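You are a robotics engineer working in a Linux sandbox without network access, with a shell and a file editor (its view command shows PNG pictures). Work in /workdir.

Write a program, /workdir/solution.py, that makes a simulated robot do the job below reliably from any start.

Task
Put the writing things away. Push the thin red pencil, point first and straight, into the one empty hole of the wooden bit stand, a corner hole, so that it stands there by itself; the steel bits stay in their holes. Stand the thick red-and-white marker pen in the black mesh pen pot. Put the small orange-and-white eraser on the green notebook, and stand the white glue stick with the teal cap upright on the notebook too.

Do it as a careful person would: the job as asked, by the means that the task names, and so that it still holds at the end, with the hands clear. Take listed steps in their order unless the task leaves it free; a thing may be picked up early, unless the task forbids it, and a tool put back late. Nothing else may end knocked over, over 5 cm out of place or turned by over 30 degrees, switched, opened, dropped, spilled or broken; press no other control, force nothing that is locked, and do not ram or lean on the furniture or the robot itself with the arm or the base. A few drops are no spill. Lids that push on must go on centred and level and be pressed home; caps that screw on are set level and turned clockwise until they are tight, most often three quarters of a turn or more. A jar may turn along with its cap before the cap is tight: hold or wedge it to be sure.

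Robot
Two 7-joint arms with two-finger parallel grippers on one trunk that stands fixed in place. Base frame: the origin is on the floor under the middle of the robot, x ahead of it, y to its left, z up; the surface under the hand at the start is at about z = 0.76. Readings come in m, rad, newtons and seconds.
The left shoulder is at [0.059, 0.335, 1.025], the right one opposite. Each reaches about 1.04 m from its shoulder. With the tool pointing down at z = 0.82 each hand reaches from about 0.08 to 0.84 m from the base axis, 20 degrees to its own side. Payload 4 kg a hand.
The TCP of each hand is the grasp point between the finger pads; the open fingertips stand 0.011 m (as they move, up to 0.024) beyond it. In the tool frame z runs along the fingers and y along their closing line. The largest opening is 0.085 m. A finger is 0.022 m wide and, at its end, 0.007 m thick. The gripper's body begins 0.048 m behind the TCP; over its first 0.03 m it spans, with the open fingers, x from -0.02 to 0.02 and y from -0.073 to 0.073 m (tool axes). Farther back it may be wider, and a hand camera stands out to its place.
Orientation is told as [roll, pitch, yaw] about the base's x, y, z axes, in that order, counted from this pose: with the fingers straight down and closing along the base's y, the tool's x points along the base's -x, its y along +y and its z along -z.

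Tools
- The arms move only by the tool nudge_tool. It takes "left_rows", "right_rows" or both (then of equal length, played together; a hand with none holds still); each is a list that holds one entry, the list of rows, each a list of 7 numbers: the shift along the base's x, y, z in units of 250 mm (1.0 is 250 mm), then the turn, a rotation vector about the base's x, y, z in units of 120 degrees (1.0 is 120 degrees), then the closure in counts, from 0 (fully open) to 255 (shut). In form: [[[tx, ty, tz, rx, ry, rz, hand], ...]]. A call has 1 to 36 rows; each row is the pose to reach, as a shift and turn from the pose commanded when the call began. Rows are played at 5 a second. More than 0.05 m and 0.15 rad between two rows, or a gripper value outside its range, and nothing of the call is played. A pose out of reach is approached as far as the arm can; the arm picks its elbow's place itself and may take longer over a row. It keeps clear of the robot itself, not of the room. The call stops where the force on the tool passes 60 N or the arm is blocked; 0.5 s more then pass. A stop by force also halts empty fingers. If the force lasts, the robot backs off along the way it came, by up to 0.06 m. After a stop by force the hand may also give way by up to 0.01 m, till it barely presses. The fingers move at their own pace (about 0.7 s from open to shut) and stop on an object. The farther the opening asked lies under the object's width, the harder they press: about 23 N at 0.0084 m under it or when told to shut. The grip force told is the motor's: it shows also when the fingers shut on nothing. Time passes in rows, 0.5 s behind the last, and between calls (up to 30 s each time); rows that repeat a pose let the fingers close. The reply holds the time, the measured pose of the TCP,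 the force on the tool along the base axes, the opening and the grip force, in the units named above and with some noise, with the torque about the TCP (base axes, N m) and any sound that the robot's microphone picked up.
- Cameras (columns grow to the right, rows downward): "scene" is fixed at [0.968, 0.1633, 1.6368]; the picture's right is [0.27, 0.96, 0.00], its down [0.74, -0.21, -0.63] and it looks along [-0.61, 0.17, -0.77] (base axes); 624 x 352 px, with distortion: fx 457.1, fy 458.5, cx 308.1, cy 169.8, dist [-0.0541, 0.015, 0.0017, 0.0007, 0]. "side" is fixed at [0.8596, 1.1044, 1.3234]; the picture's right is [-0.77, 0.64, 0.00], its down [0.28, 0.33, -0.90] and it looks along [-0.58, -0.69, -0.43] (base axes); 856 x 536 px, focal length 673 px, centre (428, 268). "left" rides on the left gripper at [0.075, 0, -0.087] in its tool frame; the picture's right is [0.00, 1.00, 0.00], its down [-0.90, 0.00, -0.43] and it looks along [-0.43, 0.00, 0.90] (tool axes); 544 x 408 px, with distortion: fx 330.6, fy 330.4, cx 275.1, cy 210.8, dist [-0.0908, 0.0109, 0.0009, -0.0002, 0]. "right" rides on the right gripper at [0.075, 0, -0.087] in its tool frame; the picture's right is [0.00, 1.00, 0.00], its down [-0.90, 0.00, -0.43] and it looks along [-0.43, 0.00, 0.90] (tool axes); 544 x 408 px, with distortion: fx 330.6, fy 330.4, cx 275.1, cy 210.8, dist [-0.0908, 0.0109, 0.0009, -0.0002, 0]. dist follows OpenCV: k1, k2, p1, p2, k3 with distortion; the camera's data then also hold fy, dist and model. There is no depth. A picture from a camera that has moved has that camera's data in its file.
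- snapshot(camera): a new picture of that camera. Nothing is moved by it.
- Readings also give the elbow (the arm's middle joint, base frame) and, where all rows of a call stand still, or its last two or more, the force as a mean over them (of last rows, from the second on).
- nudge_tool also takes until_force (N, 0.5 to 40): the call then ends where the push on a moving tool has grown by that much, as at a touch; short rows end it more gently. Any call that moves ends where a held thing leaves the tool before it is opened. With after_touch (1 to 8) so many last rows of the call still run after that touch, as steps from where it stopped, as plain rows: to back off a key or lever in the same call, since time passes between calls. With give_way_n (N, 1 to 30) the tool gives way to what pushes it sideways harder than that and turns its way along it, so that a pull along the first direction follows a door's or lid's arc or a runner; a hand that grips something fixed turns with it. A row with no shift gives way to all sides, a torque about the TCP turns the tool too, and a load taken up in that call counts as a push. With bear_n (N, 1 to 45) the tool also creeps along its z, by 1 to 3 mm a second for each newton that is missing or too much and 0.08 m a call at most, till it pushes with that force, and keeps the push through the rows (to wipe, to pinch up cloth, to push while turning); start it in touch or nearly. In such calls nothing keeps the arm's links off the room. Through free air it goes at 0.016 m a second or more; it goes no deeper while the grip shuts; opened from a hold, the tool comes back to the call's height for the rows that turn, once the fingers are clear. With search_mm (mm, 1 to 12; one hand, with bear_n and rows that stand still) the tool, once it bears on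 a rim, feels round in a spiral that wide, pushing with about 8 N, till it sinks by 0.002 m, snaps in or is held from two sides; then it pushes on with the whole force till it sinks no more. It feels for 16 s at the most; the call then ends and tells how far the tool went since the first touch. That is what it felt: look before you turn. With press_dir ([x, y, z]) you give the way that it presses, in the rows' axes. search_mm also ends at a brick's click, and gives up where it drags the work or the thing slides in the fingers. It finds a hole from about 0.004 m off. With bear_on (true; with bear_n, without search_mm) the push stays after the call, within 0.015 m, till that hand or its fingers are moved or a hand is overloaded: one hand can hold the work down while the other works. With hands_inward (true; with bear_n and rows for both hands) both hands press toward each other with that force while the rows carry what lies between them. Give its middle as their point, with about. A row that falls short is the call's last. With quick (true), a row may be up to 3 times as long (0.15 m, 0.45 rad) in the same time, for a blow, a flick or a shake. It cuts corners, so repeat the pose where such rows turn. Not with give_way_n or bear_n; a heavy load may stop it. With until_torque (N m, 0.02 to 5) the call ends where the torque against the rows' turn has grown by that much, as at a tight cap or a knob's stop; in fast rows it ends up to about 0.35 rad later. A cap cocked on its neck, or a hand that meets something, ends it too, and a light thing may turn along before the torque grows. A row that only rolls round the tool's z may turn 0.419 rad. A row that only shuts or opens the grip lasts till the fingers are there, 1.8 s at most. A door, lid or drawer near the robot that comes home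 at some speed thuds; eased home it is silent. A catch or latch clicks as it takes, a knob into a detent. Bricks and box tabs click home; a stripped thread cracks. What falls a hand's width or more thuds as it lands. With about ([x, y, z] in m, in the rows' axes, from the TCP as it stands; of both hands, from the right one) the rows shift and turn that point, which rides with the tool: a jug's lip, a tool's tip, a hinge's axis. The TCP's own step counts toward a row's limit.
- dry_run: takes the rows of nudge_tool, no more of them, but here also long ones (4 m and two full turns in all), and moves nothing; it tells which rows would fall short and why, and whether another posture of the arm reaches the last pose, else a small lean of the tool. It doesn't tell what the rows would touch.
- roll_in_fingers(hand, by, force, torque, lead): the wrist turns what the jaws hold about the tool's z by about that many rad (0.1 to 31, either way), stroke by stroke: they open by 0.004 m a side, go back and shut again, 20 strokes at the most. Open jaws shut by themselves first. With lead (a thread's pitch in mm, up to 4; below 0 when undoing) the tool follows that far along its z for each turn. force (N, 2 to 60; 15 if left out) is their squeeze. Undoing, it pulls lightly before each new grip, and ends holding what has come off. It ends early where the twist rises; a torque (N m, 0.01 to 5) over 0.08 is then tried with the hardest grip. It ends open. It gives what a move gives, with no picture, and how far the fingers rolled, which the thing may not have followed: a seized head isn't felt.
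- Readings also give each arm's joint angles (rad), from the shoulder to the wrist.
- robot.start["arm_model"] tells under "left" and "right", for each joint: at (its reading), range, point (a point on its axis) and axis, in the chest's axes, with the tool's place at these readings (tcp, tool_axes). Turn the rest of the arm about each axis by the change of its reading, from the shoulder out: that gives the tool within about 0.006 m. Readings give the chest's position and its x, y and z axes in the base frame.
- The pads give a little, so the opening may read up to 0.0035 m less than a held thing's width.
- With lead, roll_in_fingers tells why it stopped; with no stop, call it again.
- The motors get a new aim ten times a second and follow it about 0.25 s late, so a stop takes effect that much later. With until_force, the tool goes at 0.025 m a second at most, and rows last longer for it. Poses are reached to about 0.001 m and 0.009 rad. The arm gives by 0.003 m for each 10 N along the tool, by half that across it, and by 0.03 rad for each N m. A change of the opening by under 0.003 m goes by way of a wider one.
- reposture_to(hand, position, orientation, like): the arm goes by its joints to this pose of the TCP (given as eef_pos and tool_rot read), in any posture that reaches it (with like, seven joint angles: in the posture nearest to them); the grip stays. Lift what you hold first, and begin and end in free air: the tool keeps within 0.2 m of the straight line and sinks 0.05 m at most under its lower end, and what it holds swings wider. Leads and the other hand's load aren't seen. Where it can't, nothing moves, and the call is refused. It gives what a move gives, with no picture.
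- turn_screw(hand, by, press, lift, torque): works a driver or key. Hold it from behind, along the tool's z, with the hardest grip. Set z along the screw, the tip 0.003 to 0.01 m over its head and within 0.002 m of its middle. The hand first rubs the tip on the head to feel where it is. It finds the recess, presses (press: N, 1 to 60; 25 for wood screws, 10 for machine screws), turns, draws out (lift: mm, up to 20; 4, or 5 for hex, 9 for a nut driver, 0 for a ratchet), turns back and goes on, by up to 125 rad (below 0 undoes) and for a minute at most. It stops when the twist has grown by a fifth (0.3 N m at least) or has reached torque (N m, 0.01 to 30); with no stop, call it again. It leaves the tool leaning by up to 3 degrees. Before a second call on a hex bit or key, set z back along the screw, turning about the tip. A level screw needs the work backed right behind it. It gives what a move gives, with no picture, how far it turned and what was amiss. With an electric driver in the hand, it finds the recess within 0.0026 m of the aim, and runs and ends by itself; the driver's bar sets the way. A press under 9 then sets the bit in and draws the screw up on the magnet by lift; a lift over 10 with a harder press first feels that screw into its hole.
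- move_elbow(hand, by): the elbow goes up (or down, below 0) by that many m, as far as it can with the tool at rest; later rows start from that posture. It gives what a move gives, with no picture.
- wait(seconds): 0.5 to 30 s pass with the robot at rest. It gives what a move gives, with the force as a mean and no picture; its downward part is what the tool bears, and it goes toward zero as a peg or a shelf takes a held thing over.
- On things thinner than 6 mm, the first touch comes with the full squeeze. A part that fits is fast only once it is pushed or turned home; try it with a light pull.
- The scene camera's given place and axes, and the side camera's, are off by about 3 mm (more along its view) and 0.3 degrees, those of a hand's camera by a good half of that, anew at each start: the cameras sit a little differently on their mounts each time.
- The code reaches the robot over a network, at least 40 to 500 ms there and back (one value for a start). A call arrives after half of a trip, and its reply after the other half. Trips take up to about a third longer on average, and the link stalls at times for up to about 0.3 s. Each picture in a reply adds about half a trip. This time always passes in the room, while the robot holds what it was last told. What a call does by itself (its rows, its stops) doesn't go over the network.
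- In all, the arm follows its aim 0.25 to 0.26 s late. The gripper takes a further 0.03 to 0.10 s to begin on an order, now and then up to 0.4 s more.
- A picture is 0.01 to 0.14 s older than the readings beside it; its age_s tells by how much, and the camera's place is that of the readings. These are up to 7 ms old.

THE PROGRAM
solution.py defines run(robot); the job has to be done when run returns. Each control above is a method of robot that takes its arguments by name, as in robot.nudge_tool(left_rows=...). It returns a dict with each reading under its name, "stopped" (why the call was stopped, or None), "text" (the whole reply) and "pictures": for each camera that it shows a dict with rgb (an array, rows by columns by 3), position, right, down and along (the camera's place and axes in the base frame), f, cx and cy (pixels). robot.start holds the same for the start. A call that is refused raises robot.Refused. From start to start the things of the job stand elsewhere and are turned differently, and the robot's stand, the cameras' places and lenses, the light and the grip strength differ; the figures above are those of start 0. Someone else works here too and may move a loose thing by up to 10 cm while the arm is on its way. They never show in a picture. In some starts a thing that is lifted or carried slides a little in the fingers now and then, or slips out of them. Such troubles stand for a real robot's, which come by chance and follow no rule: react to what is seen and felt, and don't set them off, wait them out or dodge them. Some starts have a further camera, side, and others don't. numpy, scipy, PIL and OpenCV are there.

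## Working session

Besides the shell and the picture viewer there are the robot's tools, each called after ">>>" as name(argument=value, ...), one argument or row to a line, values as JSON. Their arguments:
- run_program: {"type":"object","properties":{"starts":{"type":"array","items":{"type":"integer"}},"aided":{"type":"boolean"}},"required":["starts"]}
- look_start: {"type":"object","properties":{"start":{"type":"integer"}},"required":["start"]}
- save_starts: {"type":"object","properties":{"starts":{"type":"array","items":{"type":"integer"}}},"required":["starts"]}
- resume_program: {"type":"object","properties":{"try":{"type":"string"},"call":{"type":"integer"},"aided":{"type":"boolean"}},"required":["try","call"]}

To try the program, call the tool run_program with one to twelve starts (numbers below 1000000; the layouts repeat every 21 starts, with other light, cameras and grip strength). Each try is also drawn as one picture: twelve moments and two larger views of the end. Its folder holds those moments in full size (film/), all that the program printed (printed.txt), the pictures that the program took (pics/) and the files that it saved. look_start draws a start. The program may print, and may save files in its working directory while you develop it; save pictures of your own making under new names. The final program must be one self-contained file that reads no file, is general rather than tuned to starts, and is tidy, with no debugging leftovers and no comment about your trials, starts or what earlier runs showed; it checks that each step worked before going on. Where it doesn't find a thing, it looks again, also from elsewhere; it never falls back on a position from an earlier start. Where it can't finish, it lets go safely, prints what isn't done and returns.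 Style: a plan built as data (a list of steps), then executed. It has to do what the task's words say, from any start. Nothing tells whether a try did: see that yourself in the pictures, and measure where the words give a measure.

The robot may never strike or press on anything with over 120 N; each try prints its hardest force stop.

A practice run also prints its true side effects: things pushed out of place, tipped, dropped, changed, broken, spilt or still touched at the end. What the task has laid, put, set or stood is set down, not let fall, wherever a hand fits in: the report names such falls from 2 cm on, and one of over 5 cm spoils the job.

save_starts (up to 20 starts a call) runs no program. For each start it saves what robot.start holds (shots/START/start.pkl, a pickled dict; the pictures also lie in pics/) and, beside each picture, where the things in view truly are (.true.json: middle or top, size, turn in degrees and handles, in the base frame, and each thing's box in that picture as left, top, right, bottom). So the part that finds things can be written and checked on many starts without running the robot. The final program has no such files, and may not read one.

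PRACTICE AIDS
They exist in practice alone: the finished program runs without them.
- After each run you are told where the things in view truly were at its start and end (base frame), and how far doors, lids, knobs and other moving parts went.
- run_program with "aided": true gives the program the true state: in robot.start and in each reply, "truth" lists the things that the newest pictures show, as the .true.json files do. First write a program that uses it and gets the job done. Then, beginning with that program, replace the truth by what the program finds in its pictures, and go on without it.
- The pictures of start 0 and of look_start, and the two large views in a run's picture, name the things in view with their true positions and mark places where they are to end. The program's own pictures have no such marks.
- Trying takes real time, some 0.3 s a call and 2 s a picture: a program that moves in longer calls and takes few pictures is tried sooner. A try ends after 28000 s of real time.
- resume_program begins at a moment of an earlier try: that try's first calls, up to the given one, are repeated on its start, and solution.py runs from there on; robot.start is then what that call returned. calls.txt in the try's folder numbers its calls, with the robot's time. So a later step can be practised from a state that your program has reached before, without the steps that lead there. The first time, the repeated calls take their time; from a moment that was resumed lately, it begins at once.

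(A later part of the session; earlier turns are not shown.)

```bash
cd /workdir && cut -c1-200 runs/067_start262/log.txt | grep -v "best_route\|paint_ends" | sed -n 25,120p
```

```text
    best_grip right [0.52 -0.10 0.79 -1.56 0.79] w0.0076 cost 8.6 cpu 0.1
#13 t23.9 nudge r n9 uf p[0.5195 -0.1025 0.7841] y-89 t45 w0.034 f[0.5 -0.4 0.6] q[1.0 1.1 -0.3 1.5 -2.0] STOP stopped in row 9 (right hand): the force on the tool changed by as much as was asked; the
#14 t25.1 nudge r n1 p[0.5195 -0.1021 0.7850] y-89 t45 w0.0078 f[-0.5 0.5 3.5] q[1.0 1.1 -0.3 1.5 -2.0]
#15 snap right
#16 t26.7 nudge r n4 p[0.5195 -0.1020 0.8237] y-89 t45 w0.0078 f[0.5 0.3 -0.1] q[1.0 1.1 -0.2 1.5 -2.0]
#18 t31.0 nudge r n15 p[0.5896 -0.1491 0.9380] y-89 t-45 w0.0078 f[0.2 0.0 -0.4] q[0.5 1.5 -1.1 1.4 -0.9]
#19 snap right
      TRUTH pencil [0.520 -0.150 0.764] -> [0.589 -0.128 0.890] yaw -90.0->-177.0 tilt 90 z [0.804, 0.976]
    see stand 0.75 [1.148 0.457] err [528 577 0] -72.8
>>>   a place to be looked at is out of reach
#20 t32.7 nudge r n5 p[0.5905 -0.1494 1.0066] y-89 t-45 w0.0078 f[0.1 0.2 -0.8] q[0.5 1.4 -1.1 1.5 -1.0]
>>>   a place to be looked at is out of reach
#21 t34.3 nudge r n5 p[0.5895 -0.1489 1.0772] y-89 t-45 w0.0078 f[0.2 0.8 -0.2] q[0.5 1.3 -1.0 1.6 -1.2]
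#23 t38.6 nudge r n15 p[0.5178 -0.1038 0.8242] y-91 t45 w0.0078 f[-0.2 -0.1 -0.1] q[0.9 1.1 -0.2 1.5 -2.0]
#24 t42.6 nudge r n20 uf p[0.5172 -0.1047 0.7849] y-91 t45 w0.0078 f[0.2 0.2 0.4] q[0.9 1.1 -0.2 1.5 -2.0] STOP stopped in row 17 (right hand): the force on the tool changed by as much as was asked; t
    see pencil 1.00 [0.516 -0.148] err [-73 -20 -126] 85.7
#25 t43.5 nudge r n1 p[0.5172 -0.1048 0.7848] y-91 t45 w0.028 f[-0.2 -0.4 -0.3] q[0.9 1.1 -0.2 1.5 -2.0]
#26 t45.0 nudge r n4 p[0.5178 -0.1033 0.8149] y-91 t45 w0.028 f[1.2 0.3 -0.3] q[0.9 1.1 -0.2 1.5 -2.0]
#27 snap right
      TRUTH pencil [0.589 -0.128 0.890] -> [0.515 -0.153 0.764] yaw -177.0->-92.0 tilt 0 z [0.76, 0.768]
    see stand 0.79 [0.621 -0.118] err [1 2 0] 0.2
#29 t48.0 nudge r n8 p[0.6198 -0.0621 0.9085] y-90 t11 w0.028 f[0.2 0.6 -0.2] q[0.8 0.8 -0.5 1.5 -1.8]
#30 snap right
    see stand 0.94 [0.625 -0.120] err [5 0 0] 0.6
    see stand 0.73 [0.622 -0.118] err [2 2 0] -3.1
    emptiness [0.08 0.02 0.01 0.54] true 3 cpu 0.0
    best_grip right [0.52 -0.10 0.79 -1.59 0.79] w0.0076 cost 8.2 cpu 0.1
#32 t50.6 nudge r n5 p[0.5178 -0.0559 0.8994] y-91 t26 w0.0341 f[0.8 0.1 -0.9] q[0.9 1.1 -0.3 1.5 -1.9]
#33 snap right
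    see pencil 1.00 [0.519 -0.149] err [4 4 -0] -0.1
    best_grip right [0.52 -0.11 0.79 -1.61 0.79] w0.0076 cost 8.2 cpu 0.1
#35 t53.3 nudge r n6 p[0.5209 -0.1049 0.8036] y-92 t45 w0.0341 f[0.2 1.0 0.3] q[0.9 1.0 -0.2 1.5 -2.0]
#36 snap right
      TRUTH pencil [0.515 -0.153 0.764] -> [0.514 -0.225 0.764] yaw -92.0->-92.0 tilt 0 z [0.76, 0.768]
    see pencil 0.92 [0.517 -0.222] err [3 3 -0] 0.1
    best_grip right [0.52 -0.18 0.79 -1.60 0.79] w0.0076 cost 8.0 cpu 0.1
#38 t55.8 nudge r n5 p[0.5213 -0.1013 0.8731] y-92 t40 w0.0341 f[0.0 -0.1 0.4] q[0.9 1.1 -0.2 1.6 -2.0]
#39 snap right
    see pencil 0.98 [0.518 -0.222] err [4 3 -0] -0.4
    best_grip right [0.52 -0.18 0.79 -1.61 0.79] w0.0076 cost 8.1 cpu 0.1
#41 t58.2 nudge r n5 p[0.5191 -0.1781 0.8045] y-92 t45 w0.0341 f[0.2 0.8 0.1] q[0.9 1.3 -0.2 1.3 -2.0]
#42 snap right
    see pencil 0.98 [0.517 -0.221] err [3 4 -0] 0.9
    best_grip right [0.52 -0.18 0.79 -1.59 0.79] w0.0076 cost 7.9 cpu 0.1
#43 t61.2 nudge r n10 uf p[0.5180 -0.1772 0.7842] y-91 t45 w0.0341 f[-0.3 0.3 1.1] q[0.9 1.3 -0.2 1.3 -2.0] STOP stopped in row 10 (right hand): the force on the tool changed by as much as was asked; 
#44 t62.4 nudge r n1 p[0.5185 -0.1772 0.7846] y-91 t45 w0.0067 f[1.4 -0.2 2.6] q[0.9 1.3 -0.2 1.3 -2.0]
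#45 snap right
      TRUTH pencil [0.514 -0.225 0.764] -> [0.517 -0.226 0.764] yaw -92.0->-92.0 tilt 17 z [0.759, 0.769]
#46 t64.0 nudge r n4 p[0.5172 -0.1766 0.8233] y-91 t45 w0.0067 f[0.0 -1.2 0.0] q[1.0 1.3 -0.2 1.3 -1.9]
#48 t68.2 nudge r n15 p[0.5897 -0.1410 0.9380] y-93 t-45 w0.0067 f[-0.3 0.3 -0.2] q[0.5 1.5 -1.2 1.4 -0.9]
#49 snap right
      TRUTH pencil [0.517 -0.226 0.764] -> [0.591 -0.121 0.890] yaw -92.0->171.0 tilt 90 z [0.804, 0.976]
    centre_hole 0.98 shift [0.0 0.6] err [4.3 2.9] cpu 0.0
    emptiness [0.24] true 0 cpu 0.0
    see stand 0.73 [0.622 -0.118] err [2 2 0] -3.1
    WATCH lean [0.22 -0.42] tip [0.5938 -0.1195 0.8049] centre [0.5941 -0.1202 0.8909] true ([0.591, -0.121, 0.89], 171.0, [0.804, 0.976]) hole [0.607, -0.072, 0.77]
#50 t69.8 nudge r n4 p[0.5977 -0.0873 0.9384] y-93 t-45 w0.0067 f[0.2 -0.3 -0.7] q[0.5 1.5 -1.2 1.3 -1.0]
#51 t72.6 nudge r n14 uf p[0.5983 -0.0902 0.9135] y-93 t-44 w0.0067 f[0.0 0.6 1.0] q[0.5 1.5 -1.2 1.3 -1.0] STOP stopped in row 11 (right hand): the force on the tool changed by as much as was asked; 
#52 snap right
      TRUTH pencil [0.591 -0.121 0.890] -> [0.598 -0.070 0.865] yaw 171.0->-160.0 tilt 89 z [0.779, 0.951]
    WATCH lean [1.12 -0.07] tip [0.6004 -0.0696 0.7803] centre [0.6020 -0.0697 0.8663] true ([0.598, -0.07, 0.865], -160.0, [0.779, 0.951]) hole [0.607, -0.072, 0.77]
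    centre_hole 0.99 shift [-0.3 -0.3] err [4.0 2.6] cpu 0.0
#53 t74.2 nudge r n4 p[0.6066 -0.0909 0.9187] y-94 t-44 w0.0067 f[0.5 0.6 0.3] q[0.5 1.5 -1.2 1.3 -1.0]
#54 t77.0 nudge r n11 uf p[0.6083 -0.0911 0.9046] y-93 t-44 w0.0067 f[-0.5 0.5 1.7] q[0.5 1.5 -1.2 1.3 -1.0] STOP stopped in row 11 (right hand): the force on the tool changed by as much as was asked;
#55 snap right
      TRUTH pencil [0.598 -0.070 0.865] -> [0.609 -0.072 0.856] yaw -160.0->-134.0 tilt 89 z [0.77, 0.942]
    WATCH lean [0.82 0.46] tip [0.6110 -0.0717 0.7715] centre [0.6123 -0.0710 0.8575] true ([0.609, -0.072, 0.856], -134.0, [0.77, 0.942]) hole [0.607, -0.072, 0.77]
#56 snap right
    WATCH lean [0.79 0.53] tip [0.6112 -0.0718 0.7715] centre [0.6123 -0.0710 0.8575] true ([0.609, -0.072, 0.856], -134.0, [0.77, 0.942]) hole [0.607, -0.072, 0.77]
#57 t78.9 nudge r n5 p[0.6071 -0.0909 0.9069] y-93 t-44 w0.0067 f[0.0 -0.3 -0.3] q[0.5 1.5 -1.2 1.3 -1.0]
#58 t81.5 nudge r n10 p[0.6114 -0.0941 0.9049] y-93 t-43 w0.0067 f[-1.5 0.2 1.9] q[0.5 1.5 -1.2 1.3 -1.0]
#59 snap right
      TRUTH pencil [0.609 -0.072 0.856] -> [0.612 -0.074 0.856] yaw -134.0->174.0 tilt 90 z [0.77, 0.942]
    WATCH lean [1.10 -0.53] tip [0.6133 -0.0726 0.7711] centre [0.6149 -0.0734 0.8571] true ([0.612, -0.074, 0.856], 174.0, [0.77, 0.942]) hole [0.609, -0.073, 0.77]
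#60 t83.1 nudge r n4 p[0.6125 -0.0943 0.9049] y-93 t-43 w0.0067 f[-0.2 1.6 3.1] q[0.5 1.5 -1.2 1.3 -1.0]
#61 snap right
    WATCH lean [1.42 -0.89] tip [0.6136 -0.0720 0.7712] centre [0.6157 -0.0734 0.8571] true ([0.612, -0.074, 0.856], 172.0, [0.77, 0.942]) hole [0.609, -0.073, 0.77]
#62 t84.2 nudge r n1 p[0.6132 -0.0949 0.9036] y-93 t-43 w0.0147 f[0.1 -0.3 0.8] q[0.5 1.5 -1.2 1.3 -1.0]
#63 snap right
    WATCH lean [1.46 -1.23] tip [0.6133 -0.0719 0.7713] centre [0.6155 -0.0737 0.8573] true ([0.613, -0.074, 0.856], 170.0, [0.77, 0.942]) hole [0.609, -0.073, 0.77]
    see pencil 1.00 [0.615 -0.074] up err [2 0 1]
#64 t85.3 nudge r n1 p[0.6133 -0.0949 0.9038] y-93 t-43 w0.0268 f[-0.8 -0.4 -0.9] q[0.5 1.5 -1.2 1.3 -1.0]
#65 t87.1 nudge r n6 p[0.6110 -0.1491 0.9931] y-93 t-43 w0.0268 f[1.1 -0.2 0.0] q[0.5 1.4 -1.1 1.5 -1.1]
#67 t89.2 nudge r n5 p[0.6128 -0.1682 1.0348] y-90 t-32 w0.0268 f[0.1 0.0 0.5] q[0.6 1.2 -0.9 1.6 -1.3]
#68 snap right
#70 t92.5 nudge r n10 p[0.5376 -0.1315 1.0352] y-142 t-31 w0.0268 f[0.4 -0.1 0.3] q[0.9 1.8 -0.7 0.8 -2.2]
#71 snap right
    find_in_hole 0.98 lean [0.039 -0.001] err [3 -1 1] cpu 0.0
    see pencil 0.98 [0.616 -0.075] up err [3 -1 1]
#73 t97.6 nudge r n19 p[0.2312 -0.7796 1.0541] y-180 t-1 w0.0268 f[0.4 0.3 -0.1] q[2.1 1.3 0.5 1.5 -2.3]
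#74 snap scene
#75 snap side
    find_in_hole 0.87 lean [0.042 -0.069] err [-1 0 1] cpu 0.0
    see pencil 0.87 [0.612 -0.074] up err [-1 0 1]
```

```bash
cd /workdir && cat dev/build.sh && dev/build.sh && wc -l solution.py && awk 'length>120{print FILENAME": "FNR}' solution.py && python -m pyflakes solution.py 2>&1 | head; ls dev; diff <(cat dev/good_063.py) solution.py | head -300
```

```text
#!/bin/bash
cd /workdir; cat src/*.py > solution.py
[ "$1" = dev ] && cat dev/hook.py >> solution.py
python3 -c "import ast;ast.parse(open('solution.py').read())" && wc -l solution.py
1969 solution.py
1969 solution.py
python3.13: No module named pyflakes
70_put_X.py
build.sh
cand_050.py
cand_063.py
carry.py
colstat.py
cornerstat.py
creep.py
crop.py
ed.py
edgestat.py
erhsv.py
evalh.py
evalp.py
evalv.py
evalw.py
evalx.py
exp.py
expA.py
expB.py
expC.py
expbase.py
explib.py
explib2.py
falseshow.py
falsestat.pkl
falsestat.py
feas.py
gauge.py
good_043.py
good_050.py
good_063.py
holechk.py
holestat.py
holewin.py
hook.py
hook_pencil.py
hook_resume.py
io_.py
kin0.py
last.sh
lg.sh
lib.py
lv.py
mc.py
mkexp.sh
mkexp2.sh
modelvar.pkl
modelvar.py
mont.py
moves.py
offline.py
pm.py
potstat.pkl
potstat.py
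potvar.pkl
potvar.py
printstat.py
probe_base.py
prop.py
ptruth.py
reglue.py
rel.py
renb.py
res.sh
slide.py
slips.py
src_045
src_048
src_051
src_058
src_059
src_062
src_v1
sum.py
summ.py
t1.py
t2.py
var_eraser.py
var_marker.py
varshow.py
35a36,39
> class OutOfReach(Stalled):
>     """No hand can bring its camera to a place."""
> 
> 
497,499c501,503
< def centre_hole(view, hole):
<     """The middle of the dark disc nearest to where the hole is thought to be, and its contrast."""
<     offsets = np.arange(-0.0075, 0.0076, 0.0003)
---
> def centre_hole(view, hole, within):
>     """The middle of the dark disc near where the hole is thought to be, and its contrast."""
>     offsets = np.arange(-within, within + 0.0001, 0.0003)
1010a1015
> TARGETS = ("stand", "pot", "notebook")
1121a1127,1131
>     def doubt(self, fit):
>         """How much better a fit has to be if it puts a thing that is never carried far from where it was."""
>         first = self.first_seen.get(fit.name)
>         return 0.2 if first and fit.name in TARGETS and apart(fit.centre, first.centre) > 0.25 else 0.0
> 
1126,1127c1136
<                 pot = find_pot(views, avoid=self.mistaken[name])
<                 fits = [pot] if pot.score > 0.25 * len(views) ** 0.7 else []
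---
>                 fits, bar = [find_pot(views, avoid=self.mistaken[name])], 0.25 * len(views) ** 0.7
1129c1138,1139
<                 fits = [fit for fit in (self.sight(view, name) for view in views) if fit and fit.score > FOUND + 0.05]
---
>                 fits, bar = [self.sight(view, name) for view in views], FOUND + 0.05
>             fits = [fit for fit in fits if fit and fit.score > bar + self.doubt(fit)]
1143,1148c1153,1157
<         if name in self.last_seen:
<             self.look_at(self.last_seen[name], 0.42)
<             yield [self.arm.view()]
<         for place in VANTAGES:
<             self.look_at(np.array([*place, TABLE]), 0.42)
<             yield [self.arm.view()]
---
>         places = [np.array([*place, TABLE]) for place in VANTAGES]
>         for place in [self.last_seen[name], *places] if name in self.last_seen else places:
>             with suppress(OutOfReach):
>                 self.look_at(place, 0.42)
>                 yield [self.arm.view()]
1154,1157c1163,1164
<             if name in self.things and sure and name not in self.sure:
<                 self.look_at(self.things[name].centre, 0.3)
<                 if not self.look_again(name):
<                     self.mistaken[name].append(self.last_seen[name])
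---
>             if name in self.things and sure and name not in self.sure and not self.inspect(name, 0.3):
>                 self.mistaken[name].append(self.last_seen[name])
1165a1173,1183
>     def inspect(self, name, distance, tilts=LOOKING_TILTS):
>         """Goes for a close look at a thing. A mere sighting that no free hand can get near is mistaken."""
>         try:
>             self.look_at(self.things[name].centre, distance, tilts)
>         except OutOfReach:
>             if name in self.sure or self.arm and self.arm.load:
>                 raise
>             self.mistaken[name].append(self.things[name].centre)
>             return self.forget(name)
>         return self.look_again(name)
> 
1237a1256,1258
>         hands = [hand for hand in hands if costs[hand].min() < RULED_OUT]
>         if not hands:
>             raise OutOfReach("a place to be looked at is out of reach")
1393c1414,1415
<             if step.thing in desk.sure:
---
>             unsure = [name for name in (step.thing, step.target) if name and name not in desk.sure]
>             if not unsure:
1395c1417
<             desk.locate(step.thing, sure=True)
---
>             desk.locate(unsure[0], sure=True)
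1408,1409c1430,1432
<                 views = looking_at(thing.centre, grip.pose[3], LOOKING_TILTS, 0.25 + thing.height / 2)
<                 desk.go(arm, views, desk.pose_costs(arm, views) + 2 * np.abs(LOOKING_TILTS - grip.pose[4]),
---
>                 turns, tilts = grid(YAWS, LOOKING_TILTS).T
>                 views = looking_at(thing.centre, grip.pose[3] + turns, tilts, 0.25 + thing.height / 2)
>                 desk.go(arm, views, desk.pose_costs(arm, views) + 2 * np.abs(tilts - grip.pose[4]) + 15 * np.abs(turns),
1536,1539c1559,1560
<         stand = desk.locate("stand")
<         desk.look_at(stand.centre, 0.24, tilts=(0.2, 0.45))
<         view = desk.look_again("stand")
<         desk.failed.append((desk.arm.hand, desk.arm.pose))
---
>         desk.locate("stand")
>         view = desk.inspect("stand", 0.24, tilts=(0.2, 0.45))
1540a1562
>             desk.failed.append((desk.arm.hand, desk.arm.pose))
1558c1580
<     return np.array([[*desk.things["stand"].point(desk.hole - HOLE_DEPTH * UP), 0.0]])
---
>     return np.array([[*desk.things[step.target].point(desk.hole - HOLE_DEPTH * UP), 0.0]])
1562c1584
<     return np.array([[*desk.things["pot"].centre[:2], TABLE + POT_FLOOR, 0.0]])
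---
>     return np.array([[*desk.things[step.target].centre[:2], TABLE + POT_FLOOR, 0.0]])
1584,1587c1606,1611
<     """Places the stand anew by its empty hole, or forgets it if that isn't about where it should be."""
<     view, stand = desk.arm.view(), desk.things["stand"]
<     hole, contrast = centre_hole(view, stand.point(desk.hole))
<     if contrast < CLEAR_HOLE or emptiness(view, hole[None])[0] < 0.02:
---
>     """Places the stand anew by its empty hole, or forgets it if that isn't about where it should be.
>     The farther off a dark disc is, the clearer it has to be."""
>     view, stand = desk.arm.view(), desk.things[step.target]
>     expected = stand.point(desk.hole)
>     hole, contrast = centre_hole(view, expected, within=0.012)
>     if contrast < CLEAR_HOLE + 15 * apart(hole, expected) or emptiness(view, hole[None])[0] < 0.04:
1589c1613
<         desk.forget("stand")
---
>         desk.forget(step.target)
1591c1615
<     desk.believe(replace(stand, centre=stand.centre + hole - stand.point(desk.hole)))
---
>     desk.believe(replace(stand, centre=stand.centre + hole - expected))
1790c1814
<     seen, contrast = centre_hole(view, hole)
---
>     seen, contrast = centre_hole(view, hole, within=0.0075)
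```

```bash
cd /workdir && cp solution.py dev/cand_068.py && dev/build.sh dev && cat dev/hook.py
```

```text
2070 solution.py


# ======== DEV HOOK ========
import time as _time, traceback as _tb, pickle as _pk
_LIMIT = 520
class _Abort(Exception): pass
_LOG = open("log.txt", "w")
_T = {}
_N = {'pencil':'pencil','marker pen':'marker','glue stick':'glue','eraser':'eraser','notebook':'notebook','bit stand':'stand','pen pot':'pot'}
def _log(*a):
    print(*a, file=_LOG); _LOG.flush()
def _f(v, k=3): return '[' + ' '.join(f'{x:.{k}f}' for x in np.ravel(v)) + ']'
class _Proxy:
    def __init__(s, r):
        s._r = r; s.start = r.start; s.Refused = r.Refused; s.n = 0; s.t = 0; s.last = {}; s.desk = None; s.truth(r.start, True)
    def truth(s, reply, quiet=False):
        for t in reply.get('truth', []):
            if 'hole' in t['name']: _T['hole'] = t
            n = _N.get(t['name'])
            if n:
                o = _T.get(n); _T[n] = t
                if o and (np.linalg.norm(np.array(o['centre']) - t['centre']) > 0.0025):
                    _log(f"      TRUTH {n} {_f(o['centre'])} -> {_f(t['centre'])} yaw {o['yaw']}->{t['yaw']} tilt {t.get('tilt')} z {t.get('foot_top_z')}")
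    def __getattr__(s, name):
        def call(**kw):
            s.n += 1
            try: r = getattr(s._r, name)(**kw)
            except s.Refused as e:
                _log(f'#{s.n} {name} REFUSED {e}'); s.n -= 1; raise
            if name == 'snapshot':
                _log(f"#{s.n} snap {kw['camera']}"); s.truth(r)
                p = dict(r['pictures'][kw['camera']]); p['rgb'] = cv2.imencode('.png', np.asarray(p['rgb'], np.uint8))[1]
                _pk.dump(dict(picture=p, camera=kw['camera'], truth=dict(_T), reading=s.last.get(kw['camera']), load=s.desk and s.desk.arm and s.desk.arm.load and vars(s.desk.arm.load)), open(f'v{s.n:03d}.pkl', 'wb'))
            elif name == 'dry_run':
                if 'fall short' in r['text']: _log(f"#{s.n} dry {r['text'][:330]!r}")
            else:
                h = kw.get('hand') or ('left' if 'left_rows' in kw else 'right'); rows = kw.get(h + '_rows', [[]])[0]
                s.last[h] = {k: v for k, v in r.items() if k.startswith(h)}
                if r['time_s'] > _LIMIT: raise _Abort()
                R = Rotation.from_euler('xyz', r[h + '_tool_rot']).as_matrix() @ TOOL_AT_REST
                _log(f"#{s.n} t{r['time_s']} {name[:5]} {h[0]} n{len(rows)}{' uf' if 'until_force' in kw else ''} p{_f(r[h+'_eef_pos'],4)} y{np.degrees(np.arctan2(R[0,1],-R[1,1])):.0f} t{np.degrees(np.arctan2(R[2,0],-R[2,2])):.0f} w{r[h+'_width']} f{_f(r[h+'_force'],1)} q{_f(r[h+'_joint angles'][2:],1)}"
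                     + (f" STOP {r['stopped'][:110]}" if r['stopped'] else '') + ''.join(f' {k}={r[k]}' for k in r if 'sound' in k or 'hear' in k))
            return r
        return call
def _err(t):
    n = t.name
    if n not in _T: return ''
    d = t.centre - _T[n]['centre']; y = np.degrees(t.yaw) - _T[n]['yaw'] + (90 if n == 'notebook' else 0)
    y = (y + 90) % 180 - 90 if n in ('notebook', 'stand') else (y + 180) % 360 - 180
    return f"err {_f(d*1e3,0)}" + ('' if t.upright else f' {y:.1f}')
_believe = Desk.believe
def _b(s, t, sure=False):
    _log(f"    see {t.name} {t.score:.2f} {_f(t.centre[:2])}{' up' if t.upright else ''}{' EDGE' if t.on_edge else ''} {_err(t)}"); _believe(s, t, sure)
Desk.believe = _b
def _wrap(name, show):
    f = globals()[name]
    def g(*a, **k):
        t0 = _time.process_time(); r = f(*a, **k); _log(f'    {name} {show(r, *a)} cpu {_time.process_time()-t0:.1f}'); return r
    globals()[name] = g
_wrap('best_grip', lambda r, *a: f'{r[0].hand} {_f(r[0].pose,2)} w{r[0].load.width} cost {r[1]:.1f}')
_wrap('best_route', lambda r, *a: f'to {_f(a[1],2)} cost {r[1]:.1f}')
_wrap('emptiness', lambda r, v, h: f"{_f(r,2)} true {np.argmin([apart(p,_T['hole']['top']) for p in h]) if 'hole' in _T else ''}")
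_wrap('centre_hole', lambda r, v, h: f"{r[1]:.2f} shift {_f((r[0]-h)[:2]*1e3,1)} err {_f((r[0]-_T['hole']['top'])[:2]*1e3,1) if 'hole' in _T else ''}")
#, lambda r, v, t, ax: f"{_f(r,4)} shift {_f((r-t)*1e3,1)} true {_T.get('pencil',{}).get('centre')} {_T.get('pencil',{}).get('tilt')} {_T.get('pencil',{}).get('foot_top_z')}")
_wrap('find_in_hole', lambda r, *a: f'{r.score:.2f} lean {_f(-r.axis[:2],3)} {_err(r)}')
_wrap('find_in_pot', lambda r, *a: f'{r.score:.2f} {_f(r.axis,2)} {_err(r)}')
_wrap('lay_anew', lambda r, *a: 'LAID ANEW')
_look = Desk.look_again
def _la(s, name, *a, **k):
    old = s.things[name].centre; sight = s.sight; got = []
    def spy(view, n, near=None):
        f = sight(view, n, near)
        if n == name: got.append((f, view))
        return f
    s.sight = spy
    try: r = _look(s, name, *a, **k)
    finally: del s.sight
    if not r:
        f, v = got[0]; _log(f'    LOST {name}', f and f'{f.score:.2f} shows {v.shows(outline_of(f)):.2f} {_err(f)}')
    return r
Desk.look_again = _la
_init = Desk.__init__
def _i(s, robot):
    robot.desk = s; s.arm = None; _init(s, robot)
Desk.__init__ = _i
_wrap('paint_ends', lambda r, *a: f'{_f(np.array(r)*1e3,2)}')
_upd = PencilWatch.update
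def _u(s, view):
    _upd(s, view); a = s.arm; d = -(a.axes @ a.load.down); t = _T.get('pencil'); h = _T.get('hole')
    _log(f"    WATCH lean {_f(np.degrees(d[:2]),2)} tip {_f(a.in_room(a.load.foot),4)} centre {_f(a.in_room(a.load.centre),4)} true {t and (t['centre'], t['yaw'], t.get('foot_top_z'))} hole {h and h['top']}")
PencilWatch.update = _u
_print = print
def print(*a, **k):
    _print(*a, **k)
    if 'file' not in k: _log('>>>', *a)
_run = run
def run(robot):
    try: _run(_Proxy(robot))
    except _Abort: print('ABORT')
    except Exception:
        _log(_tb.format_exc()); raise
```

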